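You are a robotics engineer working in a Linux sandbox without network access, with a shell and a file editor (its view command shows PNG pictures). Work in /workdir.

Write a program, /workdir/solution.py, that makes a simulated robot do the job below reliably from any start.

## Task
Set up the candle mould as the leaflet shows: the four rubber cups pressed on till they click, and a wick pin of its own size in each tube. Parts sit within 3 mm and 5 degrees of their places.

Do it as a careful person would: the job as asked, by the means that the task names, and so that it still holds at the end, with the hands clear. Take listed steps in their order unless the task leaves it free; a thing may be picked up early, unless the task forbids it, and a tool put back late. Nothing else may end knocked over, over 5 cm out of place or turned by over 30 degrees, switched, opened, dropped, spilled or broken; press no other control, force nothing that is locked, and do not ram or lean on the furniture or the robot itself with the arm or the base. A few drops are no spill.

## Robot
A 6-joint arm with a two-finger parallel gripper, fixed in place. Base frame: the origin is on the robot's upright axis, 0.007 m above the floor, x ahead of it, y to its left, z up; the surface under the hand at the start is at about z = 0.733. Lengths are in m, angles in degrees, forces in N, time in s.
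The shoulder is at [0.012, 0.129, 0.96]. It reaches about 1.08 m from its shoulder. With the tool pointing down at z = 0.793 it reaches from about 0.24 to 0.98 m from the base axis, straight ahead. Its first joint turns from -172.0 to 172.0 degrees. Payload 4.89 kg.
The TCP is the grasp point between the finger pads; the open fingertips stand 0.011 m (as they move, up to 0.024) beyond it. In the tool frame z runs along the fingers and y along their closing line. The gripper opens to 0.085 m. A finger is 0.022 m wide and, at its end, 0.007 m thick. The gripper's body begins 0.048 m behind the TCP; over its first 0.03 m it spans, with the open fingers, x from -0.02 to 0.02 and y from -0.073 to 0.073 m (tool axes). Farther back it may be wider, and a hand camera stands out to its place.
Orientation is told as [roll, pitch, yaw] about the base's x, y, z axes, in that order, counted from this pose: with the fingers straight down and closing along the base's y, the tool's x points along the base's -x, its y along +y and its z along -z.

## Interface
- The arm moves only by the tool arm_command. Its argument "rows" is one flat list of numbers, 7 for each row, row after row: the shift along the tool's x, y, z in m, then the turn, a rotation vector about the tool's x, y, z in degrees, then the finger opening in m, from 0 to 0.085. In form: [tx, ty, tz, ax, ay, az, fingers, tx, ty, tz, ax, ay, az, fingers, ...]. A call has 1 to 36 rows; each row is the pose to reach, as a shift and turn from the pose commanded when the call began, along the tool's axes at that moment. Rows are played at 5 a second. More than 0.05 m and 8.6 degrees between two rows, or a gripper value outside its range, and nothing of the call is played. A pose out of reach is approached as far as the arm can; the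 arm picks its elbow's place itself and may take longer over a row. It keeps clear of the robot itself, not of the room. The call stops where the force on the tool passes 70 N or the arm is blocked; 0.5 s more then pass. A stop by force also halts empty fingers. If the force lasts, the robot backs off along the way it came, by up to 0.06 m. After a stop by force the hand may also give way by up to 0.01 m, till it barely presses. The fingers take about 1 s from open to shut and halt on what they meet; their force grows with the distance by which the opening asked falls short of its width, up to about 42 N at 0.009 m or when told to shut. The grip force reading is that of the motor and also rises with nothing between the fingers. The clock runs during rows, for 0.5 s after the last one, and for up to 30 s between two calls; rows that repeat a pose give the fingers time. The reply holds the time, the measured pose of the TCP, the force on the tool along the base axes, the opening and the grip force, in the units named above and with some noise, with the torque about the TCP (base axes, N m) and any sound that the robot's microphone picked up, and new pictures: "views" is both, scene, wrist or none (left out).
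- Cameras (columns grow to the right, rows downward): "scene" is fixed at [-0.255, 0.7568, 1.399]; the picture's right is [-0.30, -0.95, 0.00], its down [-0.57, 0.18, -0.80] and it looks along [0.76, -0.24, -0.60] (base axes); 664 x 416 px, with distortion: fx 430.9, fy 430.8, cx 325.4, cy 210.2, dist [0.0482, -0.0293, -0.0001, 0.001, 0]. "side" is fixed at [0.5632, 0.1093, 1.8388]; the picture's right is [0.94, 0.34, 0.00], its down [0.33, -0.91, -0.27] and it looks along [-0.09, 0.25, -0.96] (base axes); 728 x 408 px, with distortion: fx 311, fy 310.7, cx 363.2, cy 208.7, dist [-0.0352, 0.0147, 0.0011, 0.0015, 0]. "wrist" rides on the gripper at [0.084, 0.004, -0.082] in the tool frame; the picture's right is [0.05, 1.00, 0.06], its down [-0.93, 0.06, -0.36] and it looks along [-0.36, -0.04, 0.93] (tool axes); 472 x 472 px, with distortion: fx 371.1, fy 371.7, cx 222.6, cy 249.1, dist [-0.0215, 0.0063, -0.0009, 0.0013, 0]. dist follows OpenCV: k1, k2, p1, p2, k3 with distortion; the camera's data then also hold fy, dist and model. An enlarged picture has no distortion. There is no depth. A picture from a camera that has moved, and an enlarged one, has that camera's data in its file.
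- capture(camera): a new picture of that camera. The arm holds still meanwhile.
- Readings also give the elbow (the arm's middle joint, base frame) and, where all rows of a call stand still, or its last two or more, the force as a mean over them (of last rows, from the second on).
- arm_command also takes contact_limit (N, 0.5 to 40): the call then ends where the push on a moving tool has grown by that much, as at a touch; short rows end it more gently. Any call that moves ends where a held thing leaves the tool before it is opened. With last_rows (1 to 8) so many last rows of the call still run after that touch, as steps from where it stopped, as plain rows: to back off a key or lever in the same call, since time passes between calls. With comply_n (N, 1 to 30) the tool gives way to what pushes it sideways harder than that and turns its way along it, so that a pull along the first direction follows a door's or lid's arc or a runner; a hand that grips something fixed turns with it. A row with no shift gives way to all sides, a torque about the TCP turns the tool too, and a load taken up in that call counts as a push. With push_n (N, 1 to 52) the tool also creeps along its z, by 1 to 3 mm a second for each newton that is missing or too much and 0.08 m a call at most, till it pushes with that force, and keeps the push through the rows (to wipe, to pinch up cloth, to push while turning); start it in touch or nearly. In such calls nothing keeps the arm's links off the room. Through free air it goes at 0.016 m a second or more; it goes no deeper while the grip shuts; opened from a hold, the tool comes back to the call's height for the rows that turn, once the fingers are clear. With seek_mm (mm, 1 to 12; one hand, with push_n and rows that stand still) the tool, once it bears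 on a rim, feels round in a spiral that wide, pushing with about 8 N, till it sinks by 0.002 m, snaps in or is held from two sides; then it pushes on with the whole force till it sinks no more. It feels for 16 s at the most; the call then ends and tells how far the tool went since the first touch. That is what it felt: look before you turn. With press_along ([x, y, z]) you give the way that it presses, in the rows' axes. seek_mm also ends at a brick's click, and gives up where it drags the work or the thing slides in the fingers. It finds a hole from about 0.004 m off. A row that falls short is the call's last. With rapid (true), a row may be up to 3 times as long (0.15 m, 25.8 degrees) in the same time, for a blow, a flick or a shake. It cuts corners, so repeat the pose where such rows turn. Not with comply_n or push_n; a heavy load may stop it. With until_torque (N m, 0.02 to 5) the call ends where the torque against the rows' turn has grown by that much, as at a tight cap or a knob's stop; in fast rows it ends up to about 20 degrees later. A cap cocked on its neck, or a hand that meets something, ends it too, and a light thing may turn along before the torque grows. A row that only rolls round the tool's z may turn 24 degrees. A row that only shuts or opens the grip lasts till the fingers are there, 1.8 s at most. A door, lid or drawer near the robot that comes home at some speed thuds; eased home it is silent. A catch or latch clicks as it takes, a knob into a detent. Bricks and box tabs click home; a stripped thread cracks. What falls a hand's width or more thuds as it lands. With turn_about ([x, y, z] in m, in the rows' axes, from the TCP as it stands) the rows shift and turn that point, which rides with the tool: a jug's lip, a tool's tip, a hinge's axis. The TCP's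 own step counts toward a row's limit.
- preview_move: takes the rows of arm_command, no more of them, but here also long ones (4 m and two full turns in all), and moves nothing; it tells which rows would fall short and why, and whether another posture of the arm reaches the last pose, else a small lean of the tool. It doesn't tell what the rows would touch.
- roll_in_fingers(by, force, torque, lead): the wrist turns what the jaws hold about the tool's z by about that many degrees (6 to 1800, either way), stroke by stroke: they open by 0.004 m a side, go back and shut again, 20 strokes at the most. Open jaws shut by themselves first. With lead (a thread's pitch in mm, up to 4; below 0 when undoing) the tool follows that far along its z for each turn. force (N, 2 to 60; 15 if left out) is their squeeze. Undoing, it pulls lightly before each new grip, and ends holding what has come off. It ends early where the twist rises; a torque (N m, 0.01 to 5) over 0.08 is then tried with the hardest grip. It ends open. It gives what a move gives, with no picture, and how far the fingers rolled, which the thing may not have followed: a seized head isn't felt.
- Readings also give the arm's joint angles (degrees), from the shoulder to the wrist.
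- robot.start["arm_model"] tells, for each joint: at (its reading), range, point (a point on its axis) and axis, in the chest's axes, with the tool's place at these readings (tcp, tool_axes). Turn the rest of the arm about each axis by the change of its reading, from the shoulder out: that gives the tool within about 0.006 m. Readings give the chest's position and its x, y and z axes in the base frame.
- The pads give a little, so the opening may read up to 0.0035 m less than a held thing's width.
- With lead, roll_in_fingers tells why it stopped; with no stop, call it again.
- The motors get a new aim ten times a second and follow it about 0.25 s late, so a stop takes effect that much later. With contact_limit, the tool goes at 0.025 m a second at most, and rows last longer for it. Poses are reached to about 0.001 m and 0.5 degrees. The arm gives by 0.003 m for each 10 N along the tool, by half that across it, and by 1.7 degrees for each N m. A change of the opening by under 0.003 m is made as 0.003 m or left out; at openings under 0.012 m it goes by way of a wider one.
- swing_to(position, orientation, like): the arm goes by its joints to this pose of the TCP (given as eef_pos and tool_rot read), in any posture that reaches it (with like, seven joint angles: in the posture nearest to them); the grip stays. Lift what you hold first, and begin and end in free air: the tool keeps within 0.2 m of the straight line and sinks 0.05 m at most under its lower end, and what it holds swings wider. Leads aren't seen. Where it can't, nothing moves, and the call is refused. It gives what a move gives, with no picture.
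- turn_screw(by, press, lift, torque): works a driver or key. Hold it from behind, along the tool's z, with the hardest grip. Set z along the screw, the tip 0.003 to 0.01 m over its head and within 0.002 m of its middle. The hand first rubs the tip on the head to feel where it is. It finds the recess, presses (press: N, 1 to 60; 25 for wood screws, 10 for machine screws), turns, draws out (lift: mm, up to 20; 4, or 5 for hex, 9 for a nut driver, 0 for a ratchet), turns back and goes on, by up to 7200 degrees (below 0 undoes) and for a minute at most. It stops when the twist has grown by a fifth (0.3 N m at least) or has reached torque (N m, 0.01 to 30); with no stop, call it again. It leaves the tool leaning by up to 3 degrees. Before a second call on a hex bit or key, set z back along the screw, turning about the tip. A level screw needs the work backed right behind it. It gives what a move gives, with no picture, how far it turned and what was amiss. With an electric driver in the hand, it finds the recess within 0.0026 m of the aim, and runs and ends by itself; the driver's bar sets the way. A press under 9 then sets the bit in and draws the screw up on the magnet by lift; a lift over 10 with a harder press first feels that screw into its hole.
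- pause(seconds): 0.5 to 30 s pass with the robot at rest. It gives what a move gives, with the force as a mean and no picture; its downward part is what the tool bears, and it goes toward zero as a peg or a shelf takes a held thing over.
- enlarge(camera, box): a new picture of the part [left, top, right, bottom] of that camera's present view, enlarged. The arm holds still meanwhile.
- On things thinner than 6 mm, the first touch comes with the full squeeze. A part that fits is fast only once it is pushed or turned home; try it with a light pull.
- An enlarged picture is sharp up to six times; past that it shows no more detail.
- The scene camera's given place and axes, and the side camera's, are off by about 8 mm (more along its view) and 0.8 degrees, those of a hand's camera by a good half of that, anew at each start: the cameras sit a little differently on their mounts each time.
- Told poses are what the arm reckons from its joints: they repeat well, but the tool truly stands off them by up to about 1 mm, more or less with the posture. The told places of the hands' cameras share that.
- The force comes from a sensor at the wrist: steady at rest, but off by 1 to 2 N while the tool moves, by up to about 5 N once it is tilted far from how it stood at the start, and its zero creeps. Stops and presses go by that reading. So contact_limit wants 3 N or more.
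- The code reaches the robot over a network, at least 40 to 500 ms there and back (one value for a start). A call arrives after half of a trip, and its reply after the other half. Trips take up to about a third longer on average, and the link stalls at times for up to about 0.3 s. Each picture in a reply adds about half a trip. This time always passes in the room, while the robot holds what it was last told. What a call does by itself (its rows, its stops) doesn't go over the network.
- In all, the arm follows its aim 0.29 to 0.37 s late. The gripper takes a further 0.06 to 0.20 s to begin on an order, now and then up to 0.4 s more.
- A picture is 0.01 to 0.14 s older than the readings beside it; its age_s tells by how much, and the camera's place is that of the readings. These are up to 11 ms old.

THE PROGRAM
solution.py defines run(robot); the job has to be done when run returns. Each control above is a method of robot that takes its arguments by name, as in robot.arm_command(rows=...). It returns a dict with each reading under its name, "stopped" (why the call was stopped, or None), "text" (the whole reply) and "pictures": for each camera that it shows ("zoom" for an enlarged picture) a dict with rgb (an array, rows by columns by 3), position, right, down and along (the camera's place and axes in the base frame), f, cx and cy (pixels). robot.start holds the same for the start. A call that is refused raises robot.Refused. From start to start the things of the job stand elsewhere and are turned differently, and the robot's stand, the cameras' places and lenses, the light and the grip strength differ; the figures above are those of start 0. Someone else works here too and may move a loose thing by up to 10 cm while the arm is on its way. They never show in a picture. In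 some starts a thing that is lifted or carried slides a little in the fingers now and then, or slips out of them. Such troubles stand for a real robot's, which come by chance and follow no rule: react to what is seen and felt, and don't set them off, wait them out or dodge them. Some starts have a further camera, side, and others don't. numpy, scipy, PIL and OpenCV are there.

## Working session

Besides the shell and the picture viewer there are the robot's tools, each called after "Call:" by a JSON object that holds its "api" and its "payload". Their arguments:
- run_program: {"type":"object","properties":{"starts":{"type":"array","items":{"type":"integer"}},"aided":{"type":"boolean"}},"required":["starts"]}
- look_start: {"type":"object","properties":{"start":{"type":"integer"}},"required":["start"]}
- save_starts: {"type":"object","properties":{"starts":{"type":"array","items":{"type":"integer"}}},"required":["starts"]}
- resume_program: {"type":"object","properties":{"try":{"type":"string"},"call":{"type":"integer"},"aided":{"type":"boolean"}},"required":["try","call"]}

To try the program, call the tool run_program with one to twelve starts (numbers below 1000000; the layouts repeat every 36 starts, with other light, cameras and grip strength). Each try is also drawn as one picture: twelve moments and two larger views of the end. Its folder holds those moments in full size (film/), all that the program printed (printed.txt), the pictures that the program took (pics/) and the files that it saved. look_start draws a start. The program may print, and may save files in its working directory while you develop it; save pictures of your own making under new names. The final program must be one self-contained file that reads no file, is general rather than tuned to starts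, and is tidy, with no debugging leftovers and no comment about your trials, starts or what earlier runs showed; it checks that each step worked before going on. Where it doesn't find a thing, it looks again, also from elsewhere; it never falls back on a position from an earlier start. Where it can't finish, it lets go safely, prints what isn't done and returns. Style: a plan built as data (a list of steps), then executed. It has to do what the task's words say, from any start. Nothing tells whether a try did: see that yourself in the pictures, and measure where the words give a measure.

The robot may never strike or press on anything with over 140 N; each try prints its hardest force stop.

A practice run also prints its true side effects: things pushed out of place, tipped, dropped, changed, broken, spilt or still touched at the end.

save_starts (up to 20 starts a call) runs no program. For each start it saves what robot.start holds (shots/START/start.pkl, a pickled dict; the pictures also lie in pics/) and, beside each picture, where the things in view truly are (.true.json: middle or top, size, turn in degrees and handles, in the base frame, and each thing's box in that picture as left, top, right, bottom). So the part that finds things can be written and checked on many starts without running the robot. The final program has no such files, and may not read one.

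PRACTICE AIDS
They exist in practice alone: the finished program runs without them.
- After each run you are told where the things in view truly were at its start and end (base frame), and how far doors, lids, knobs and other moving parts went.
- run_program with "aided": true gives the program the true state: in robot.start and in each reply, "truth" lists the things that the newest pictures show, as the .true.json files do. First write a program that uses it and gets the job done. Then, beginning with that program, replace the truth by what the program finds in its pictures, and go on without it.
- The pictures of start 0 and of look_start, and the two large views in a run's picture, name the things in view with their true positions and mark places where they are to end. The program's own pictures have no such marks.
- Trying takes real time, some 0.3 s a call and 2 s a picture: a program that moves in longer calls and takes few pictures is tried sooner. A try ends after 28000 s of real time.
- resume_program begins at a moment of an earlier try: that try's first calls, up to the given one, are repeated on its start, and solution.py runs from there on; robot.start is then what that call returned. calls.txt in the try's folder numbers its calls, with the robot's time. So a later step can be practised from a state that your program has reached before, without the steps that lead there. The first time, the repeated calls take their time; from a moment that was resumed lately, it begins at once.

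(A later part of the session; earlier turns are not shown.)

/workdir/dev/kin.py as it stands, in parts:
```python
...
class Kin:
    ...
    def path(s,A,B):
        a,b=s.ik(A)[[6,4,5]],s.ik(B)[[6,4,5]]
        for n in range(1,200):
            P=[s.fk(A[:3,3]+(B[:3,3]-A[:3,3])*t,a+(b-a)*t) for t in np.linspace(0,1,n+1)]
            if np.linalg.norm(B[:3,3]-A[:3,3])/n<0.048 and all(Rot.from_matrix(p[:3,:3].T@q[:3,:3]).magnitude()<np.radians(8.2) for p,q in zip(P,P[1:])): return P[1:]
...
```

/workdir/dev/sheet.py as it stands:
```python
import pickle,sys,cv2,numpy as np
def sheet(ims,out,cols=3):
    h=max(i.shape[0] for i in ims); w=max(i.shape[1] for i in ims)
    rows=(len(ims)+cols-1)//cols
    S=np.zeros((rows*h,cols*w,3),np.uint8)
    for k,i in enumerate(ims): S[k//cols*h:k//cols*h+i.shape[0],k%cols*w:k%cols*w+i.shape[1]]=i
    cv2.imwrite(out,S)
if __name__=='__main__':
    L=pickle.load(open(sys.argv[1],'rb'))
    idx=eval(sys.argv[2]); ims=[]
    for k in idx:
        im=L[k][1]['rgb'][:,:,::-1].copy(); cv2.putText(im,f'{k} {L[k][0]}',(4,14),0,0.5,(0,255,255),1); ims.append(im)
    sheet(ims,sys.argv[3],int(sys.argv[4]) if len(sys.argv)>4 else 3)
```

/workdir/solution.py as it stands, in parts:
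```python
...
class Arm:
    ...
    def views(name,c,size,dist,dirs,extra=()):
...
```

View /workdir/v/a.png

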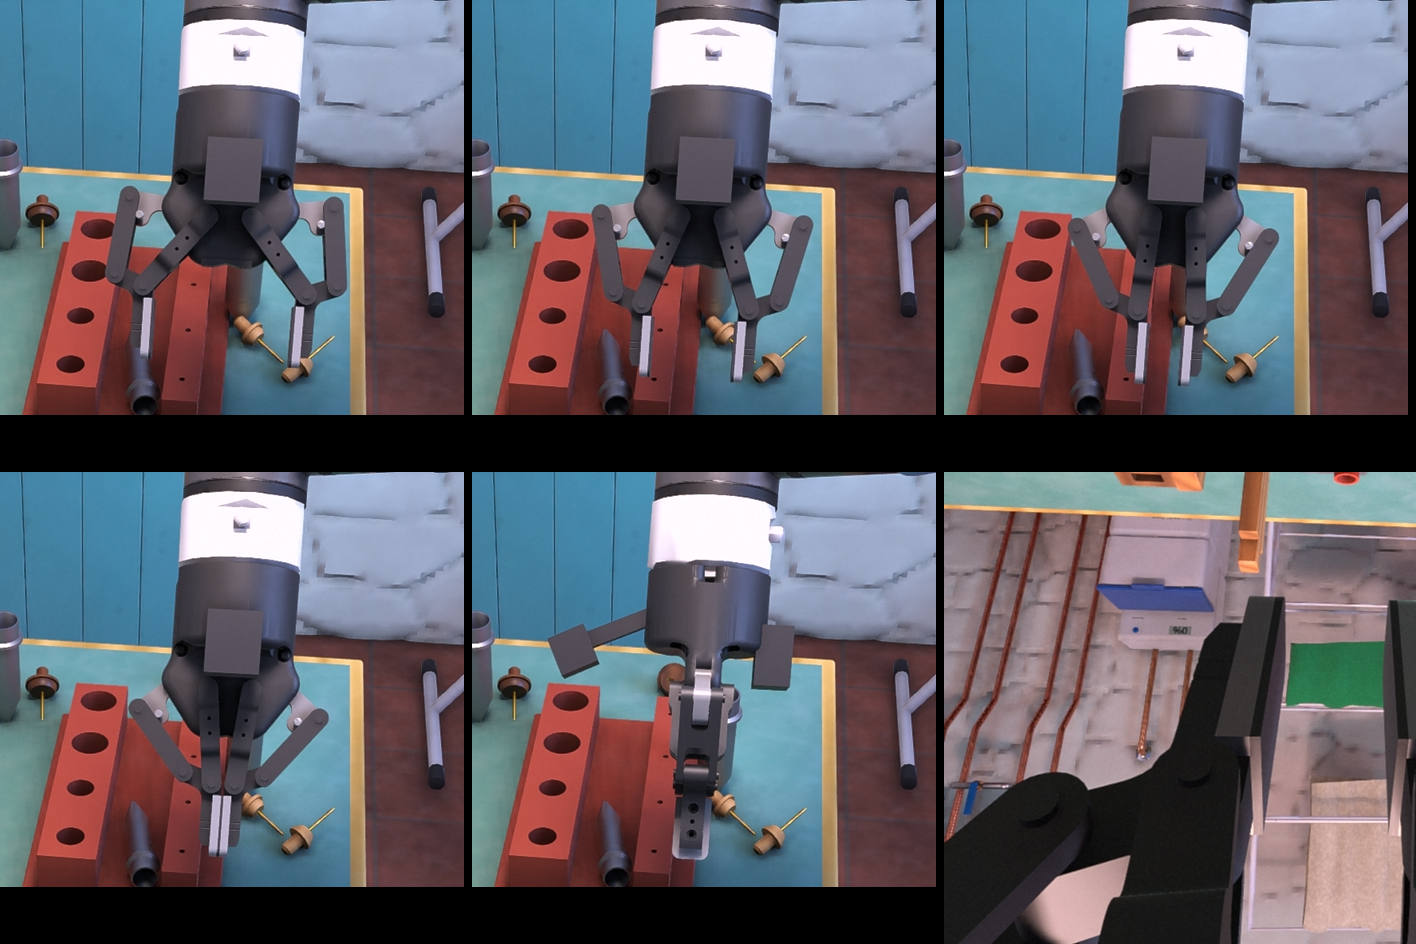

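```bash
mkdir -p /workdir/parts; cd /workdir; cat > parts/10_geometry.py <<'E'
from dataclasses import dataclass
from functools import lru_cache
from itertools import combinations, product

import cv2
import numpy as np
from scipy.spatial.transform import Rotation

MM = 0.001
X, Y, Z = np.eye(3)


# ---------------------------------------------------------------- geometry

def unit(v):
    return v / np.maximum(np.linalg.norm(v, axis=-1, keepdims=True), 1e-12)


def turn(axis, degrees):
    """Rotation matrix about a unit axis; an array of angles gives a stack of them."""
    return Rotation.from_rotvec(np.multiply.outer(np.radians(degrees), axis)).as_matrix()


def pose(rotation=np.eye(3), place=(0, 0, 0)):
    """Homogeneous transform; stacks of rotations or places give a stack."""
    stack = np.broadcast_shapes(np.shape(rotation)[:-2], np.shape(place)[:-1])
    T = np.zeros(stack + (4, 4))
    T[..., :3, :3], T[..., :3, 3], T[..., 3, 3] = rotation, place, 1
    return T


def inverse(T):
    back = np.swapaxes(T[..., :3, :3], -1, -2)
    return pose(back, -(back @ T[..., :3, 3:])[..., 0])


def apply(T, points):
    return np.asarray(points) @ T[:3, :3].T + T[:3, 3]


def shifted(T, by):
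    return pose(T[..., :3, :3], T[..., :3, 3] + by)


def turned(T, rotation, about):
    return pose(rotation, about - rotation @ about) @ T


def frame(z, x_hint=X):
    """Axes with the given z, and x as near to the hint as can be."""
    z = unit(np.asarray(z, float))
    y = np.cross(z, x_hint)
    y = unit(y if np.linalg.norm(y) > 1e-6 else np.cross(z, np.roll(x_hint, 1)))
    return np.column_stack([np.cross(y, z), y, z])


def rotation_vector(R):
    return Rotation.from_matrix(R).as_rotvec(degrees=True)


def angle_between(a, b):
    return np.degrees(np.arccos(np.clip(np.sum(unit(a) * unit(b), axis=-1), -1, 1)))


def bearing(v):
    return np.degrees(np.arctan2(v[..., 1], v[..., 0]))


def spaced(a, b, step):
    return np.linspace(a, b, int(np.ceil(np.linalg.norm(np.subtract(b, a)) / step + 0.013)) + 1)


class Shape:
    """A body made of boxes and turned profiles. It is drawn in mm and kept in m.

    It has convex solids (to tell what hides what), weighted edge samples (to match
    with pictures) and a skin of points (to keep the hand clear of it).
    """

    SIDES = 12

    def __init__(self, scale=1.0, step=2.0):
        self.mm, self.step = scale * MM, step
        self.planes = np.zeros((0, self.SIDES + 2, 4))
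        self.creases = np.zeros((0, 7))
        self.flanks = np.zeros((0, 6))
        self.skin = np.zeros((0, 3))

    def _add_solid(self, normals, offsets, skin):
        planes = np.column_stack([normals, np.multiply(offsets, self.mm)])
        self.planes = np.concatenate([self.planes, np.resize(planes, (1, self.SIDES + 2, 4))])
        self.skin = np.vstack([self.skin, skin * self.mm])
        self.middle = (self.skin.min(0) + self.skin.max(0)) / 2
        self.radius = np.linalg.norm(self.skin - self.middle, axis=1).max()

    def _add_crease(self, points, tangents, weight):
        if weight:
            rows = np.column_stack([points * self.mm, unit(tangents), np.full(len(points), weight)])
            self.creases = np.vstack([self.creases, rows])

    def line(self, a, b, weight=1.0):
        marks = spaced(a, b, self.step)
        self._add_crease((marks[1:] + marks[:-1]) / 2, np.diff(marks, axis=0), weight)

    def rectangle(self, xs, ys, z, weight=1.0):
        for k in range(2):
            self.line((xs[0], ys[k], z), (xs[1], ys[k], z), weight)
            self.line((xs[k], ys[0], z), (xs[k], ys[1], z), weight)

    @staticmethod
    def _spokes(count):
        return turn(Z, np.arange(count) * 360 / count)[:, :, 0]

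    def ring(self, radius, z, weight=1.0, at=(0, 0)):
        out = self._spokes(max(10, int(2 * np.pi * radius / self.step)))
        self._add_crease(out * radius + (*at, z), np.cross(Z, out), weight)

    def box(self, xs, ys, zs, top=0.0, sides=0.0, foot=0.0):
        """A solid box; top, sides and foot weigh how well those edges show."""
        low, high = np.sort([xs, ys, zs], axis=1).T
        grid = np.array(list(product(*(spaced(a, b, 4.0) for a, b in zip(low, high)))))
        outside = np.any(np.isclose(grid, low) | np.isclose(grid, high), axis=1)
        self._add_solid(np.vstack([np.eye(3), -np.eye(3)]), np.r_[high, -low], grid[outside])
        self.rectangle(xs, ys, zs[1], top)
        self.rectangle(xs, ys, zs[0], foot)
        for x, y in product(xs, ys):
            self.line((x, y, zs[0]), (x, y, zs[1]), sides)

    def lathe(self, profile, at=(0, 0), weight=1.0):
        """A turned solid from (radius, height, weight of the ring there), bottom to top."""
        for radius, z, ring_weight in profile:
            self.ring(radius, z, ring_weight, at)
        for (r0, z0, _), (r1, z1, _) in zip(profile, profile[1:]):
            if z1 <= z0:
                continue
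            slope, inset = (r1 - r0) / (z1 - z0), np.cos(np.pi / self.SIDES)
            length = np.hypot(1, slope * inset)
            normals = np.vstack([(self._spokes(self.SIDES) - slope * inset * Z) / length, Z, -Z])
            offsets = np.r_[[(r0 - slope * z0) * inset / length] * self.SIDES, z1, -z0]
            skin = [self._spokes(max(4, int(2.2 * r))) * r + (*at, z)
                    for r, z in spaced((r0, z0), (r1, z1), 4.0)]
            self._add_solid(normals, offsets + normals[:, :2] @ at, np.vstack(skin))
            marks = spaced((r0, z0), (r1, z1), self.step) * self.mm
            rows = [(at[0] * self.mm, at[1] * self.mm, z, r, slope, weight)
                    for r, z in (marks[1:] + marks[:-1]) / 2]
            self.flanks = np.vstack([self.flanks, rows])

    def hides(self, points, eye, grow):
        """Which of the points the body, grown by a margin, hides from the eye."""
        normals, offsets = self.planes[..., :3].reshape(-1, 3), self.planes[..., 3].ravel() + grow
        along = points @ normals.T
        slope = (eye @ normals.T - along).reshape(len(points), *self.planes.shape[:2])
        slope[np.abs(slope) < 1e-12] = 1e-12
        cut = (offsets - along).reshape(slope.shape) / slope
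        enter = np.where(slope < 0, cut, 0).max(-1)
        leave = np.where(slope > 0, cut, 1).min(-1)
        return np.any(enter < leave, axis=1)

    def distance(self, points):
        """Distance of the points from the body, a little short at corners; negative inside."""
        gaps = points @ self.planes[..., :3].reshape(-1, 3).T - self.planes[..., 3].ravel()
        return gaps.reshape(len(points), *self.planes.shape[:2]).max(-1).min(-1)

    def outline(self, eye):
        """Rows of (point, tangent, weight) for the edges that an eye at this place sees."""
        centres, (radius, slope, weight) = self.flanks[:, :3], self.flanks[:, 3:].T
        to_eye = eye - centres
        toward = unit(to_eye * (1, 1, 0))
        cosine = (radius + slope * to_eye[:, 2]) / np.maximum(np.hypot(*to_eye[:, :2].T), 1e-9)
        sine = np.sqrt(np.maximum(1 - cosine ** 2, 0))
        rows = [self.creases]
        for side in (-1, 1):
            out = toward * cosine[:, None] + np.cross(Z, toward) * side * sine[:, None]
            limb = [centres + out * radius[:, None], unit(Z + out * slope[:, None]), weight]
            rows.append(np.column_stack(limb)[sine > 0.2])
        rows = np.vstack(rows)
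        return rows[~self.hides(rows[:, :3], eye, -0.15 * MM)]
E
cat > parts/30_views.py <<'E'


# ---------------------------------------------------------------- pictures

def sample(image, pixels):
    """Bilinear values of an image at an array of (column, row)."""
    flat = np.asarray(pixels, np.float32).reshape(-1, 2)
    count = len(flat)
    sheet = np.zeros((count // 1024 + 1, 1024, 2), np.float32)
    sheet.reshape(-1, 2)[:count] = flat
    values = cv2.remap(image, sheet, None, cv2.INTER_LINEAR, borderMode=cv2.BORDER_REPLICATE)
    return values.reshape(-1, *image.shape[2:])[:count].reshape(pixels.shape[:-1] + image.shape[2:])


def stitch(tiles):
    """Joins enlarged pictures from one place: the picture, its focal length and its centre."""
    f = np.mean([tile["f"] for tile in tiles])
    centres = [np.array([tile["cx"], tile["cy"]]) for tile in tiles]
    if len(tiles) == 1:
        return tiles[0]["rgb"], f, centres[0]
    low = np.min([-c / t["f"] for t, c in zip(tiles, centres)], axis=0) * f + 3
    high = np.max([(t["rgb"].shape[1::-1] - c) / t["f"] for t, c in zip(tiles, centres)], axis=0) * f - 3
    size = tuple(int(n) for n in high - low)
    total, weights = 0, 1e-9
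    for tile, centre in zip(tiles, centres):
        zoom = f / tile["f"]
        warp = np.column_stack([np.eye(2) * zoom, -low - centre * zoom])
        fade = np.outer(*(np.bartlett(n) + 1e-3 for n in tile["rgb"].shape[:2])).astype(np.float32)
        fade = cv2.warpAffine(fade, warp, size)[..., None]
        total = total + fade * cv2.warpAffine(tile["rgb"], warp, size, borderMode=cv2.BORDER_REPLICATE)
        weights = weights + fade
    return np.round(total / weights).astype(np.uint8), f, -low


@dataclass
class Mount:
    """The wrist camera's told pose on the tool, and the correction to it."""
    told: np.ndarray
    fix: np.ndarray

    @property
    def true(self):
        return self.told @ self.fix


class View:
    """A picture from the wrist camera, with the pose and opening that the hand had."""

    def __init__(self, tiles, mount, opening):
        self.rgb, self.f, self.centre = stitch(tiles)
        last = tiles[-1]
        axes = np.column_stack([last["right"], last["down"], last["along"]])
        self.told = pose(Rotation.from_matrix(axes).as_matrix(), last["position"])
        self.mount, self.opening = mount, opening
        self._tones = {}

    @property
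    def camera(self):
        return self.told @ self.mount.fix

    @property
    def tool(self):
        return self.told @ inverse(self.mount.told)

    def project(self, points):
        """Pixels and depths of points in the base frame."""
        local = apply(inverse(self.camera), points)
        depth = np.maximum(local[..., 2], 0.01)
        return local[..., :2] * (self.f / depth[..., None]) + self.centre, depth

    def on_level(self, pixels, height):
        """Where the rays through these pixels meet a level plane."""
        camera = self.camera
        flat = (pixels - self.centre) / self.f
        rays = flat @ camera[:3, :2].T + camera[:3, 2]
        return camera[:3, 3] + rays * (height - camera[2, 3]) / np.minimum(rays[..., 2:], -0.05)

    def frames(self, pixels, border=2):
        limit = np.array(self.rgb.shape[1::-1]) - 1 - border
        return np.all((pixels >= border) & (pixels <= limit), axis=-1)

    def shows(self, points, others=()):
        """Which points lie in the picture, hidden neither by the fingers nor by the other things."""
        bodies = [(hand_shape(round(self.opening, 3)), self.tool)] + [(o.shape, o.pose) for o in others]
        return self.frames(self.project(points)[0]) & in_sight(points, self.camera[:3, 3], bodies)

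    def tones(self, blur):
        """The blurred picture on a log scale, on which contrast doesn't depend on the light."""
        if blur not in self._tones:
            self._tones[blur] = np.log(cv2.GaussianBlur(self.rgb.astype(np.float32), (0, 0), blur) + 40)
        return self._tones[blur]


def in_sight(points, eye, bodies):
    """Which points none of the bodies, given as (shape, pose), hides from the eye."""
    seen = np.ones(len(points), bool)
    rays = unit(points - eye)
    for shape, T in bodies:
        to_body = apply(T, shape.middle) - eye
        miss = to_body @ to_body - (rays @ to_body) ** 2
        near = seen & (miss < (shape.radius + 2 * MM) ** 2)
        if near.any():
            back = inverse(T)
            seen[near] = ~shape.hides(apply(back, points[near]), apply(back, eye), 0.4 * MM)
    return seen


class EdgeMatch:
    """A thing's edges in one view, each with the picture's nearest steps of colour."""

    TAPS = 12
    CLEAR_STEP = 0.05

    def __init__(self, view, thing, others, reach, offset=np.zeros(3)):
        self.view, self.thing = view, thing
        edges = thing.shape.outline(apply(inverse(thing.pose), view.camera[:3, 3]))
        edges = edges[view.shows(apply(thing.pose, edges[:, :3]), others)]
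        points = apply(thing.pose, edges[:, :3]) + offset
        pixels, depth = view.project(points)
        ahead = view.project(points + edges[:, 3:6] @ thing.pose[:3, :3].T * MM)[0] - pixels
        self.points = edges[:, :3] / thing.shape.mm
        self.pixel_size = view.project(thing.middle)[1] / view.f
        self.weight = edges[:, 6] * np.linalg.norm(ahead, axis=1) * depth / view.f / MM
        self.origin, along = pixels, unit(ahead)
        self.normal = along[:, ::-1] * (-1, 1)
        stride = max(0.6, reach / self.pixel_size / self.TAPS)
        taps = np.arange(-self.TAPS - 2, self.TAPS + 3) * stride
        probe = pixels[:, None] + taps[:, None] * self.normal[:, None]
        tones = view.tones(0.7 if stride < 1.4 else 1.5 if stride < 3 else 3)
        spread = max(1.2, 0.4 * MM / self.pixel_size)
        profile = sum(sample(tones, probe + k * spread * along[:, None]) for k in (-1, 0, 1)) / 3
        self._find_steps(np.exp(profile), stride)

    def _find_steps(self, profile, stride):
        change = profile[:, 2:] - profile[:, :-2]
        step = np.linalg.norm(change, axis=-1)
        contrast = np.linalg.norm(change / profile[:, 1:-1], axis=-1)[:, 1:-1]
        before, here, after = step[:, :-2], step[:, 1:-1], step[:, 2:]
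        peaks = np.where((here > before) & (here >= after), contrast, 0)
        fine = np.clip((after - before) / np.maximum(4 * here - 2 * before - 2 * after, 1e-9), -0.5, 0.5)
        best = np.argsort(-peaks, axis=1)[:, :4]
        self.steps = (best - self.TAPS + np.take_along_axis(fine, best, 1)) * stride * self.pixel_size
        peaks = np.take_along_axis(peaks, best, 1) ** 2
        self.clarity = peaks / (peaks + self.CLEAR_STEP ** 2)

    def compare(self, tolerance, offset=np.zeros(3)):
        """The edge points, their misses (m) from the likeliest steps, and how far those are trusted."""
        points = apply(self.thing.pose, self.points * self.thing.shape.mm) + offset
        moved = np.sum((self.view.project(points)[0] - self.origin) * self.normal, axis=1)
        misses = self.steps - (moved * self.pixel_size)[:, None]
        trust = self.clarity / (1 + (misses / max(tolerance, 1.2 * self.pixel_size)) ** 2) ** 2
        pick = np.arange(len(points)), trust.argmax(1)
        return points, misses[pick], trust[pick]

    def directions(self, points):
        """For each edge point, how its miss shrinks with a shift of the point."""
        camera = self.view.camera
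        local = apply(inverse(camera), points)
        inward = -np.sum(self.normal * local[:, :2], axis=1) / local[:, 2]
        gain = self.view.f * self.pixel_size / local[:, 2:]
        return np.column_stack([self.normal, inward]) * gain @ camera[:3, :3].T


def agreement(thing, views, others=()):
    """The share of the thing's visible edges that the views bear out, and how many are visible."""
    found = visible = 1e-9
    for view in views:
        match = EdgeMatch(view, thing, others, 1.5 * MM)
        offset = np.zeros(3)
        for tolerance in (1.2 * MM, 0.8 * MM, 0.6 * MM):
            points, misses, trust = match.compare(tolerance, offset)
            rows = match.directions(points)
            pull = rows.T * trust * match.weight
            offset += np.linalg.solve(pull @ rows + 2 * np.eye(3), pull @ misses - 2 * offset)
        found += match.compare(0.6 * MM, offset)[2] @ match.weight
        visible += match.weight.sum()
    return found / (visible + 5), visible


EDGE_NOISE = 0.5 * MM
POSTURE_ERROR = 0.35 * MM


def fit(things, views, others=(), reaches=(4, 2, 1), slack=(5, 5, 5, 10, 10, 10), kit=None):
    """Moves the things till their edges lie on those in the views.

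    reaches: how far (mm) edges are sought, round by round. slack: how far the poses may be off,
    in mm and degrees along and about the base axes. The arm's reckoning differs a little between
    postures, so each view but the last may shift. With a kit, its scale and the camera's mount are
    fitted as well.
    """
    mount, first_view = views[0].mount, 7 + 6 * len(things)
    common = np.r_[[6 * MM] * 3, [0.008] * 3, 0.03] if kit else np.full(7, 1e-9)
    own = np.r_[np.multiply(slack[:3], MM), np.radians(slack[3:])]
    spread = np.r_[common, np.tile(own, len(things)), [POSTURE_ERROR] * 3 * len(views)]
    if not kit:
        spread[-3:] = 1e-9
    total = np.zeros(len(spread))
    offsets = total[first_view:].reshape(-1, 3)
    for reach in np.multiply(reaches, MM):
        matches = [(i, j, EdgeMatch(view, thing, [o for o in others if o is not thing], reach, offsets[j]))
                   for i, thing in enumerate(things) for j, view in enumerate(views)]
        for tolerance in reach * np.array([0.9, 0.7, 0.5, 0.4]):
            stiffness, pull = np.eye(len(spread)), -total / spread
            for i, j, match in matches:
                points, misses, trust = match.compare(tolerance, offsets[j])
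                push, camera = match.directions(points), match.view.camera
                columns = np.r_[:7, 7 + 6 * i:13 + 6 * i, first_view + 3 * j:first_view + 3 * j + 3]
                rows = spread[columns] * np.column_stack([
                    -push @ camera[:3, :3], -np.cross(points - camera[:3, 3], push) @ camera[:3, :3],
                    np.sum(push * (points - match.thing.pose[:3, 3]), axis=1),
                    push, np.cross(points - match.thing.middle, push), push])
                weighted = rows.T * trust * match.weight / (EDGE_NOISE ** 2 + match.pixel_size ** 2)
                stiffness[np.ix_(columns, columns)] += weighted @ rows
                pull[columns] += weighted @ misses
            change = np.linalg.solve(stiffness, pull) * spread
            total += change
            for thing, move in zip(things, change[7:first_view].reshape(-1, 6)):
                spin = Rotation.from_rotvec(move[3:]).as_matrix()
                thing.pose = shifted(turned(thing.pose, spin, thing.middle), move[:3])
            if kit:
                mount.fix = mount.fix @ pose(Rotation.from_rotvec(change[3:6]).as_matrix(), change[:3])
                kit.scale *= 1 + change[6]
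    return offsets
E
cat > dev/measure.py <<'E'
import pickle,sys,json,time
sys.path.insert(0,'dev')
from sheet import sheet
exec(open('parts/10_geometry.py').read()); exec(open('parts/30_views.py').read())
def tip_reach(w): return 0.011+np.sqrt(0.0575**2-(w/2-0.0055)**2)-0.044
@lru_cache(None)
def hand_shape(w):
    s=Shape(); t=tip_reach(w)*1000; h=w*500
    for k in(-1,1):
        s.box((-11,11),(k*h,k*(h+8)),(t-38,t)); s.box((-8,8),(k*(h+4),k*(h+14)),(t-40,t-4)); s.box((-20,20),(k*h,k*(h+31)),(-60,t-38))
    return s
PAR=dict(
 base=dict(L=140,W=45,H=12,sx=122,ow=12.5,ol=31,iw=7.6,il=25.6,top=32,p=50,sr=3.5,sh=16,st=2.5,sz=17),
 cup=dict(r=11,ri=8.3,h=16,fl=8),
 upright=dict(w=25,t=7,sh=92,tw=11,tt=7,th=106,cw=9,ct=5,top=110),
 rail=dict(L=140,W=26,H=12,sx=122,mw=7.6,ml=12,p=28,p2=80,r1=17,r2=12),
 slim_tube=dict(tip=3,cone=28,r=11.5,c0=92,c1=96,cr=15,nr=11.5,top=112,ri=10),
 stout_tube=dict(tip=3,cone=28,r=16.5,c0=92,c1=96,cr=20,nr=16.5,top=112,ri=15),
 slim_pin=dict(wr=1.3,p0=33,pr0=7,p1=38,pr=9.5,d0=41,d1=44,dr=12,kr=6.5,k1=59,kt=4.5,top=61),
 stout_pin=dict(wr=1.3,p0=33,pr0=12,p1=38,pr=14.5,d0=41,d1=44,dr=17,kr=6.5,k1=59,kt=4.5,top=61),
 rack=dict(L=135,y0=-75,y1=75,H=8,aL=130,a0=22,a1=72,ah=50,bL=130,b0=-52,b1=-26,bh=42,hy=47,h1=32,h2=97,r1=17,r2=12,py=-39,pr=2.2,q1=32,q2=97),
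 tray=dict(L=140,y0=-100,y1=100,H=8,sx=70,sy=20,ow=30,ol=12,iw=26,il=8,top=22))
def build(kind,q,scale):
    q=type('Q',(),q); s=Shape(scale,4 if kind in('base','rack','rail','tray') else 1.5)
    if kind=='base':
        s.box((-q.L,q.L),(-q.W,q.W),(0,q.H),.3,0,.1)
        for x in(-q.sx,q.sx):
            for k in(-1,1):
                s.box((x+k*q.iw,x+k*q.ow),(-q.ol,q.ol),(q.H,q.top)); s.box((x-q.ow,x+q.ow),(k*q.il,k*q.ol),(q.H,q.top))
            s.rectangle((x-q.ow,x+q.ow),(-q.ol,q.ol),q.top); s.rectangle((x-q.iw,x+q.iw),(-q.il,q.il),q.top); s.rectangle((x-q.ow,x+q.ow),(-q.ol,q.ol),q.H,.3)
        s.step=1.2
        for x in(-q.p2,-q.p,q.p,q.p2): s.lathe([(q.sr,q.H,.3),(q.sr,q.sh,1),(q.st,q.sz,1)],(x,0))
    if kind=='cup':
        s.lathe([(q.r,0,1),(q.r,q.h,1)]); s.ring(q.ri,q.h)
    if kind=='upright':
        s.box((-q.w,q.w),(-q.t,q.t),(0,q.sh),0,1,1); s.box((-q.tw,q.tw),(-q.tt,q.tt),(q.sh,q.th),.5,1,0); s.box((-q.cw,q.cw),(-q.ct,q.ct),(q.th,q.top),1)
        for k in(-1,1): s.rectangle((k*q.tw,k*q.w),(-q.t,q.t),q.sh)
    if kind=='rail':
        s.box((-q.L,q.L),(-q.W,q.W),(0,q.H),1,1,1)
        for k in(-1,1):
            s.rectangle((k*q.sx-q.mw,k*q.sx+q.mw),(-q.ml,q.ml),q.H); s.ring(q.r1,q.H,1,(k*q.p,0)); s.ring(q.r2,q.H,1,(k*q.p2,0))
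    if 'tube' in kind:
        s.lathe([(q.tip,0,1),(q.r,q.cone,0),(q.r,q.c0,.3),(q.cr,q.c0,1),(q.cr,q.c1,1),(q.nr,q.c1,.3),(q.nr,q.top,1)]); s.ring(q.ri,q.top)
    if 'pin' in kind:
        s.lathe([(.5,0,.1),(q.wr,3,0),(q.wr,q.p0,0),(q.pr0,q.p0,1),(q.pr,q.p1,0),(q.pr,q.d0,.3),(q.dr,q.d0,1),(q.dr,q.d1,1),(q.kr,q.d1,.3),(q.kr,q.k1,.5),(q.kt,q.top,1)])
    if kind=='rack':
        s.box((-q.L,q.L),(q.y0,q.y1),(0,q.H),1,0,.3); s.box((-q.aL,q.aL),(q.a0,q.a1),(q.H,q.ah),1,1,.3); s.box((-q.bL,q.bL),(q.b0,q.b1),(q.H,q.bh),1,1,.3)
        for x,r in((q.h2,q.r1),(q.h1,q.r1),(-q.h1,q.r2),(-q.h2,q.r2)): s.ring(r,q.ah,1,(x,q.hy))
        for x in(q.q1,q.q2,-q.q1,-q.q2): s.ring(q.pr,q.bh,1,(x,q.py))
    if kind=='tray':
        s.box((-q.L,q.L),(q.y0,q.y1),(0,q.H),1,0,.3)
        for x in(-q.sx,q.sx):
            s.box((x-q.ow,x+q.ow),(q.sy-q.ol,q.sy+q.ol),(q.H,q.top),1,1,.5); s.rectangle((x-q.iw,x+q.iw),(q.sy-q.il,q.sy+q.il),q.top)
    return s
PAR['base'].update(p=28,p2=80)
try:
    for k,v in json.load(open('dev/par.json')).items(): PAR[k].update(v)
except FileNotFoundError: pass
class Kit: scale=1.0
kit=Kit()
class Thing:
    def __init__(s,kind,T): s.kind=kind; s.pose=T; s._k=None
    @property
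    def shape(s):
        k=(kit.scale,tuple(PAR[s.kind].values()))
        if k!=s._k: s._s=build(s.kind,PAR[s.kind],kit.scale); s._k=k
        return s._s
    @property
    def middle(s): return apply(s.pose,s.shape.middle)
def toolpose(r): return pose(Rotation.from_euler('xyz',r['tool_rot'],degrees=True).as_matrix()@np.diag([-1.,1,-1]),r['eef_pos'])
def load(path):
    D=pickle.load(open(path,'rb')); st=D['start']; w=st['pictures']['wrist']
    m=Mount(inverse(toolpose(st))@pose(np.column_stack([w['right'],w['down'],w['along']]),w['position']),pose())
    V=[];L=D['log'];i=0
    while i<len(L):
        n=4 if L[i][0] in('survey','cal','tray','rack') else 2 if L[i][0]=='fing' else 1
        V.append((L[i][0],View([l[1] for l in L[i:i+n]],m,L[i][3]['grip_width']))); i+=n
    return st,m,V
def draw(view,things,others=(),crop=None,size=472):
    im=view.rgb[:,:,::-1].copy(); lo=np.zeros(2); k=size/max(im.shape[:2])
    if crop is not None:
        uv=view.project(apply(crop.pose,crop.shape.skin))[0]; c=(uv.min(0)+uv.max(0))/2; h=(uv.max(0)-uv.min(0)).max()*0.58; lo=c-h; k=size/(2*h)
    im=cv2.warpAffine(im,np.column_stack([np.eye(2)*k,-lo*k]),(size,size),flags=cv2.INTER_CUBIC)
    for t in things:
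        e=t.shape.outline(apply(inverse(t.pose),view.camera[:3,3])); P=apply(t.pose,e[:,:3]); P=P[view.shows(P,[o for o in others if o is not t])]
        for u in (view.project(P)[0]-lo)*k: cv2.circle(im,tuple(int(round(x*16)) for x in u),10,(255,255,0),-1,cv2.LINE_AA,4)
    return im
def fitpar(things,views,fixed,others=(),reaches=(3,2,1.5,1,.7),slack=(5,5,5,10,10,10)):
    kind=things[0].kind; names=[n for n in PAR[kind] if n not in fixed]; n=len(names)
    for reach in reaches:
      offs=[fit([t],views,others,reaches=(reach,),slack=slack).copy() for t in things]
      for it in range(2):
        N=n+len(things)*(6+3*len(views)); H=np.diag(np.r_[[1/2.**2]*n,np.tile(np.r_[1/np.multiply(slack[:3],MM)**2,1/np.radians(slack[3:])**2,[1/POSTURE_ERROR**2]*3*len(views)],len(things))]); g=np.zeros(N)
        alt=[build(kind,{**PAR[kind],a:PAR[kind][a]+1e-5},kit.scale) for a in names]
        s0=build(kind,PAR[kind],kit.scale)
        for s in alt+[s0]: s.hides=lambda p,e,g:np.zeros(len(p),bool)
        for i,t in enumerate(things):
          for j,v in enumerate(views):
            m=EdgeMatch(v,t,[o for o in others if o is not t],reach*MM,offs[i][j]); P,r,tr=m.compare(reach*MM*.5,offs[i][j]); a=m.directions(P)
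            if not len(P): continue
            eye=apply(inverse(t.pose),v.camera[:3,3]); e0=s0.outline(eye)[:,:3]
            idx=np.linalg.norm(m.points[:,None]*s0.mm-e0[None],axis=2).argmin(1)
            J=[np.sum(((s.outline(eye)[idx,:3]-e0[idx])/1e-5@t.pose[:3,:3].T)*a,1) for s in alt]
            J=np.column_stack(J+[a,np.cross(P-t.middle,a),a]); b=n+i*(6+3*len(views)); c=np.r_[:n,b:b+6,b+6+3*j:b+9+3*j]
            W=J.T*tr*m.weight/((.2*MM)**2+m.pixel_size**2); H[np.ix_(c,c)]+=W@J; g[c]+=W@r
        d=np.linalg.solve(H,g)
        for a,x in zip(names,d): PAR[kind][a]+=x
        for i,t in enumerate(things):
            b=n+i*(6+3*len(views)); t.pose=shifted(turned(t.pose,Rotation.from_rotvec(d[b+3:b+6]).as_matrix(),t.middle),d[b:b+3]); offs[i]+=d[b+6:b+6+3*len(views)].reshape(-1,3)
    print(kind,{k:round(float(v),2) for k,v in PAR[kind].items()})
    for t in things: print('  middle',t.middle.round(4),'foot',apply(t.pose,t.shape.skin)[:,2].min().round(4),'tilt %.2f'%angle_between(t.pose[:3,2],Z),'yaw %.2f'%bearing(t.pose[:3,0]),'agree',np.round(agreement(t,views,[o for o in others if o is not t]),2))
def studs(view,c,z):
    rgb=cv2.GaussianBlur(view.rgb,(0,0),1).astype(float); y=np.log(np.minimum(rgb[...,0],rgb[...,1]*1.15)+20)-np.log(rgb[...,2]+20)
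    n,lab,st,cen=cv2.connectedComponentsWithStats((y>0.35).astype(np.uint8))
    return cen[1:][(st[1:,4]>25)&(st[1:,4]<700)]
def calib(st,m,V):
    from scipy.optimize import least_squares
    b=[t for t in st['truth'] if 'base' in t['name']][0]; z0=b['foot_top_z'][0]; kit.scale=b['size'][0]/0.28
    B=Thing('base',pose(turn(Z,b['yaw']),[*b['centre'][:2],z0])); C=[v for n,v in V if n=='cal']; q=PAR['base']
    S=np.array([[x,0,q['sz']-1] for x in(-q['p2'],-q['p'],q['p'],q['p2'])])*MM*kit.scale; obs=[]
    for v in C:
        c=studs(v,0,0)
        for i,u in enumerate(v.project(apply(B.pose,S))[0]):
            d=np.linalg.norm(c-u,axis=1)
            if d.min()<30: obs.append((v,i,c[d.argmin()]))
    def res(x):
        m.fix=pose(Rotation.from_rotvec(x[3:6]).as_matrix(),x[:3]); P=x[6:].reshape(4,3)
        return np.r_[np.concatenate([v.project(P[i])[0]-u for v,i,u in obs]),x[:3]/0.005,x[3:6]/0.008]
    r=least_squares(res,np.r_[np.zeros(6),apply(B.pose,S).ravel()],loss='soft_l1',x_scale=1e-3); res(r.x); P=r.x[6:].reshape(4,3)
    print('studs',len(obs),'rms %.2f'%r.fun.std(),(r.x[:3]*1000).round(1),np.degrees(r.x[3:6]).round(2),(apply(inverse(B.pose),P)*1000/kit.scale).round(1).tolist())
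    return B,C
E
cat > dev/t1.py <<'E'
exec(open('dev/measure.py').read())
for p in ['004_start1','004_start4','004_start14','004_start21','005_start1']:
    st,m,V=load(f'runs/{p}/log.pkl'); B,C=calib(st,m,V)
S=[v for n,v in V if n=='sock']
sheet([draw(v,[B]) for v in S[:6]],'v/a.png')
E
python3 dev/t1.py
```

```text
studs 18 rms 1.32 [ 3.8 -6.8  0. ] [-0.47 -0.24 -0.03] [[-79.3, 1.1, 15.2], [-28.1, 0.1, 16.6], [28.5, 0.4, 14.9], [78.9, 0.0, 14.7]]
studs 20 rms 1.56 [ 3.2 -3.2  0.1] [ 0.12 -0.37  0.1 ] [[-80.9, 2.7, 15.7], [-29.3, 1.9, 14.9], [29.5, 1.5, 14.3], [81.2, 0.9, 14.3]]
studs 19 rms 1.02 [ 2.1  1.7 -0.6] [-0.04  0.23  0.08] [[-83.3, 1.3, 16.1], [-30.0, 1.4, 15.5], [29.5, 1.7, 16.2], [83.1, 1.8, 15.7]]
studs 17 rms 0.96 [ 2.2 -2.4 -0.1] [-0.14 -0.28  0.13] [[-80.9, 1.5, 15.0], [-29.4, 0.7, 14.7], [27.3, 0.4, 12.5], [80.0, -0.7, 13.8]]
studs 18 rms 1.23 [ 2.1 -6.5  0.1] [-0.39  0.07 -0.08] [[-79.2, 0.9, 15.1], [-28.2, -0.1, 16.5], [27.7, 0.1, 16.2], [79.1, 0.0, 14.4]]
```

View /workdir/v/a.png

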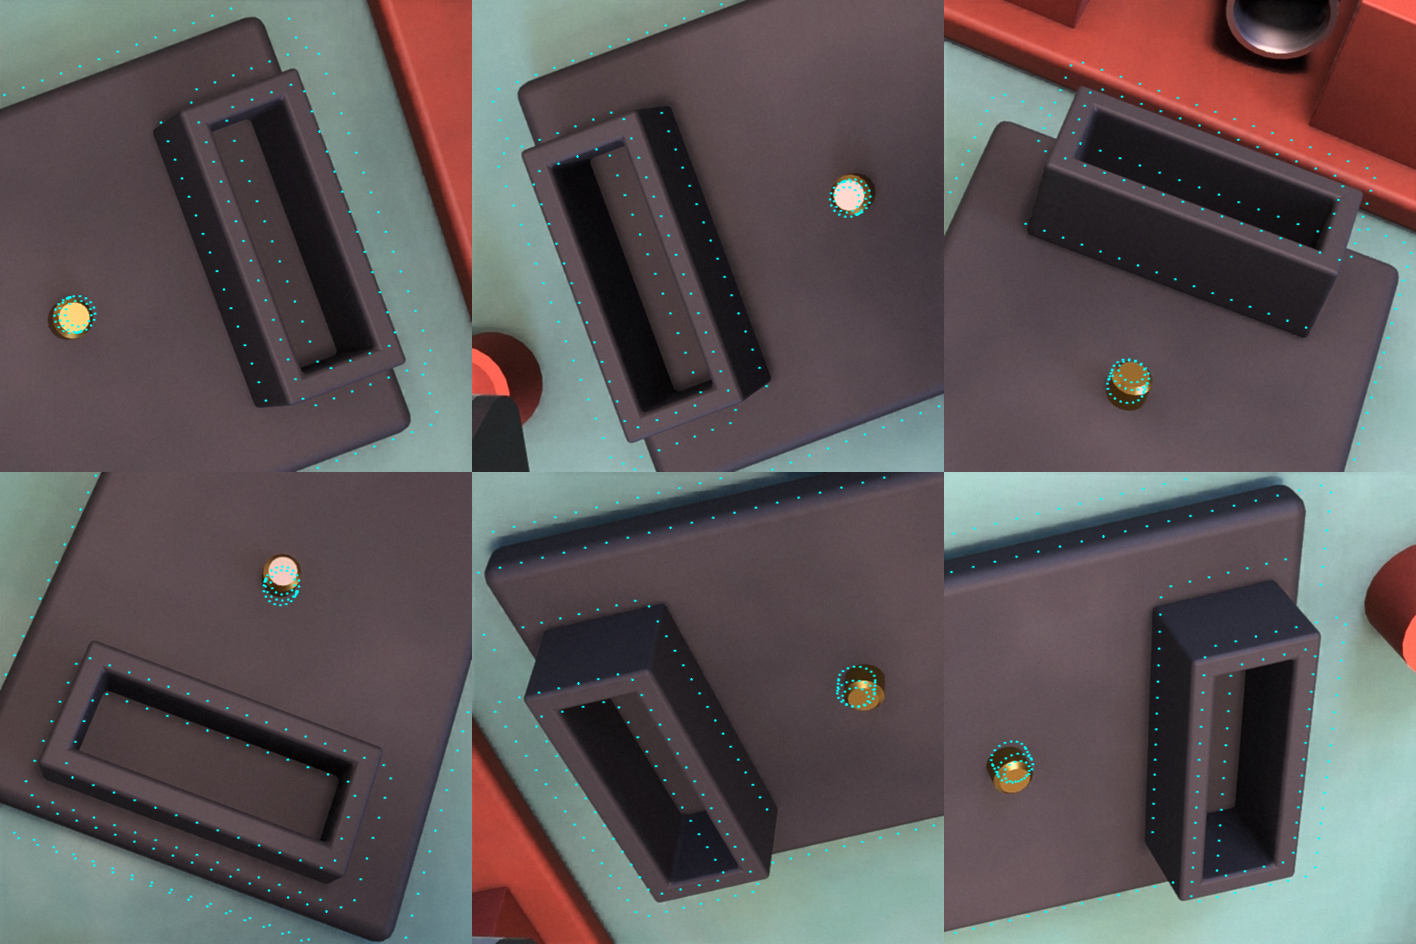

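```bash
cd /workdir; cat > dev/t1.py <<'E'
exec(open('dev/measure.py').read())
out={}
for p,pp in [('005_start1',(28.2,79.1)),('004_start1',(28.2,79.1)),('004_start4',(29.4,81)),('004_start14',(29.8,83.2)),('004_start21',(28.4,80.4))]:
    PAR['base'].update(p=pp[0],p2=pp[1],sx=pp[1]+45)
    if p[2]=='5': PAR['base'].update(H=10,sh=15,sz=16)
    st,m,V=load(f'runs/{p}/log.pkl'); B,C=calib(st,m,V)
    S=[v for n,v in V if n in('sock','cal')]
    best=[]
    for sx in np.arange(118,132,1.):
        PAR['base']['sx']=sx; b=Thing('base',B.pose); fit([b],C,reaches=(3,1.5),slack=(5,5,5,.1,.1,3)); best.append((agreement(b,C)[0],sx))
    PAR['base']['sx']=max(best)[1]
    for it in range(2):
        fitpar([B],S,[],slack=(5,5,.01,.1,.1,3),reaches=(2,1.5,1) if it==0 else (1,.7))
        s0=kit.scale; off=fit([B],S,reaches=(1.5,1,1),kit=kit,slack=(5,5,5,.1,.1,3)); kit.scale=s0
    print('fix',(m.fix[:3,3]*1000).round(2),rotation_vector(m.fix[:3,:3]).round(2),'off rms',(off*1000).std(0).round(2),[t for t in st['truth'] if 'base' in t['name']][0]['centre'])
    out[p]=(m.fix,kit.scale,dict(PAR['base']),B.pose)
    if p[2]=='5': sheet([draw(v,[B]) for v in S[:9]],'v/a.png')
pickle.dump(out,open('dev/cal.pkl','wb'))
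E
time python3 dev/t1.py | grep -v -e ^studs
```

```text
base {'L': 138.88, 'W': 43.76, 'H': 10.3, 'sx': 118.9, 'ow': 11.51, 'ol': 29.66, 'iw': 7.55, 'il': 24.97, 'top': 30.74, 'p': 28.2, 'sr': 3.56, 'sh': 16.16, 'st': 2.94, 'sz': 17.86, 'p2': 78.86}
  middle [0.5141 0.5153 0.7533] foot 0.7378 tilt 0.18 yaw -44.34 agree [6.60000e-01 2.99144e+03]
base {'L': 138.69, 'W': 43.57, 'H': 10.2, 'sx': 118.86, 'ow': 11.37, 'ol': 29.23, 'iw': 7.48, 'il': 24.8, 'top': 30.25, 'p': 28.18, 'sr': 3.55, 'sh': 15.62, 'st': 2.93, 'sz': 17.33, 'p2': 78.78}
  middle [0.5139 0.5152 0.7542] foot 0.739 tilt 0.10 yaw -44.00 agree [7.4000e-01 2.9803e+03]
fix [ 1.8  -2.49 -0.46] [ 0.29  0.12 -0.45] off rms [0.09 0.11 0.1 ] [0.514, 0.515, 0.754]
base {'L': 138.64, 'W': 43.73, 'H': 10.32, 'sx': 119.23, 'ow': 11.45, 'ol': 29.07, 'iw': 7.45, 'il': 24.9, 'top': 29.58, 'p': 28.23, 'sr': 3.23, 'sh': 15.31, 'st': 2.98, 'sz': 17.27, 'p2': 78.85}
  middle [0.514  0.5158 0.7527] foot 0.738 tilt 0.02 yaw -44.44 agree [6.50000e-01 1.73149e+03]
base {'L': 138.98, 'W': 43.65, 'H': 10.01, 'sx': 119.19, 'ow': 11.49, 'ol': 28.88, 'iw': 7.44, 'il': 24.92, 'top': 29.49, 'p': 28.24, 'sr': 3.17, 'sh': 14.91, 'st': 2.97, 'sz': 16.98, 'p2': 78.84}
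  middle [0.5139 0.5154 0.7546] foot 0.7398 tilt 0.06 yaw -44.41 agree [7.30000e-01 1.72531e+03]
fix [ 1.86 -3.07 -1.72] [ 0.16  0.12 -0.14] off rms [0.08 0.08 0.14] [0.514, 0.515, 0.754]
base {'L': 138.8, 'W': 43.38, 'H': 11.48, 'sx': 121.89, 'ow': 11.73, 'ol': 29.43, 'iw': 7.62, 'il': 25.5, 'top': 30.98, 'p': 28.96, 'sr': 3.12, 'sh': 15.28, 'st': 2.98, 'sz': 17.89, 'p2': 80.78}
  middle [0.6695 0.4402 0.7513] foot 0.7359 tilt 0.02 yaw 21.43 agree [6.90000e-01 1.63593e+03]
base {'L': 138.41, 'W': 43.2, 'H': 12.62, 'sx': 121.63, 'ow': 11.75, 'ol': 29.34, 'iw': 7.57, 'il': 25.53, 'top': 32.0, 'p': 28.93, 'sr': 3.12, 'sh': 16.04, 'st': 2.98, 'sz': 18.66, 'p2': 80.68}
  middle [0.6692 0.4403 0.7514] foot 0.7353 tilt 0.23 yaw 21.88 agree [7.40000e-01 1.63487e+03]
fix [ 1.9  -5.49  0.57] [-0.26 -0.18 -0.35] off rms [0.16 0.3  0.44] [0.67, 0.439, 0.752]
base {'L': 137.93, 'W': 44.12, 'H': 11.97, 'sx': 124.92, 'ow': 12.05, 'ol': 30.1, 'iw': 7.71, 'il': 26.18, 'top': 32.84, 'p': 29.65, 'sr': 3.18, 'sh': 16.43, 'st': 3.07, 'sz': 19.18, 'p2': 82.87}
  middle [ 6.875e-01 -4.000e-04  7.463e-01] foot 0.7299 tilt 0.03 yaw 3.18 agree [7.20000e-01 1.71767e+03]
base {'L': 136.96, 'W': 44.14, 'H': 12.21, 'sx': 124.96, 'ow': 12.04, 'ol': 30.15, 'iw': 7.72, 'il': 26.23, 'top': 33.31, 'p': 29.68, 'sr': 3.17, 'sh': 16.95, 'st': 3.08, 'sz': 19.75, 'p2': 82.87}
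  middle [ 6.876e-01 -5.000e-04  7.456e-01] foot 0.7289 tilt 0.09 yaw 3.34 agree [7.40000e-01 1.71114e+03]
fix [ 2.3   3.71 -0.31] [ 0.31  0.2  -0.08] off rms [0.07 0.04 0.16] [0.688, -0.002, 0.746]
base {'L': 137.68, 'W': 44.25, 'H': 11.53, 'sx': 121.12, 'ow': 11.66, 'ol': 29.4, 'iw': 7.51, 'il': 25.4, 'top': 31.4, 'p': 28.74, 'sr': 3.2, 'sh': 15.89, 'st': 3.02, 'sz': 18.23, 'p2': 80.29}
  middle [0.5391 0.5292 0.7597] foot 0.7448 tilt 0.07 yaw -132.93 agree [7.50000e-01 1.69902e+03]
base {'L': 138.24, 'W': 44.32, 'H': 11.43, 'sx': 121.13, 'ow': 11.65, 'ol': 29.24, 'iw': 7.51, 'il': 25.42, 'top': 31.53, 'p': 28.74, 'sr': 3.21, 'sh': 16.08, 'st': 3.03, 'sz': 18.43, 'p2': 80.29}
  middle [0.5392 0.5292 0.759 ] foot 0.744 tilt 0.08 yaw -132.65 agree [7.80000e-01 1.70293e+03]
fix [ 4.05 -2.57 -0.24] [-0.17 -0.61 -0.3 ] off rms [0.08 0.14 0.05] [0.539, 0.529, 0.76]
real	0m42.857s
user	1m9.206s
sys	0m0.641s
```

```bash
cd /workdir; cat > dev/t2.py <<'E'
exec(open('dev/measure.py').read())
out=pickle.load(open('dev/cal.pkl','rb')); ims=[]
for p in ['004_start1','004_start14']:
    st,m,V=load(f'runs/{p}/log.pkl'); m.fix,kit.scale,PAR['base'],T=out[p]; B=Thing('base',T); print(kit.scale,[t['size'] for t in st['truth']][:6])
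    S=[v for n,v in V if n=='cal']; ims+=[draw(S[0],[B],crop=B,size=800)]
sheet(ims,'v/a.png',2)
E
python3 dev/t2.py
```

```text
0.9964285714285714 [[0.279, 0.09, 0.032], [0.05, 0.014, 0.11], [0.05, 0.014, 0.11], [0.279, 0.052, 0.012], [0.03, 0.03, 0.112], [0.024, 0.024, 0.061]]
0.9928571428571429 [[0.278, 0.089, 0.032], [0.05, 0.014, 0.109], [0.05, 0.014, 0.109], [0.278, 0.052, 0.012], [0.03, 0.03, 0.111], [0.024, 0.024, 0.061]]
```

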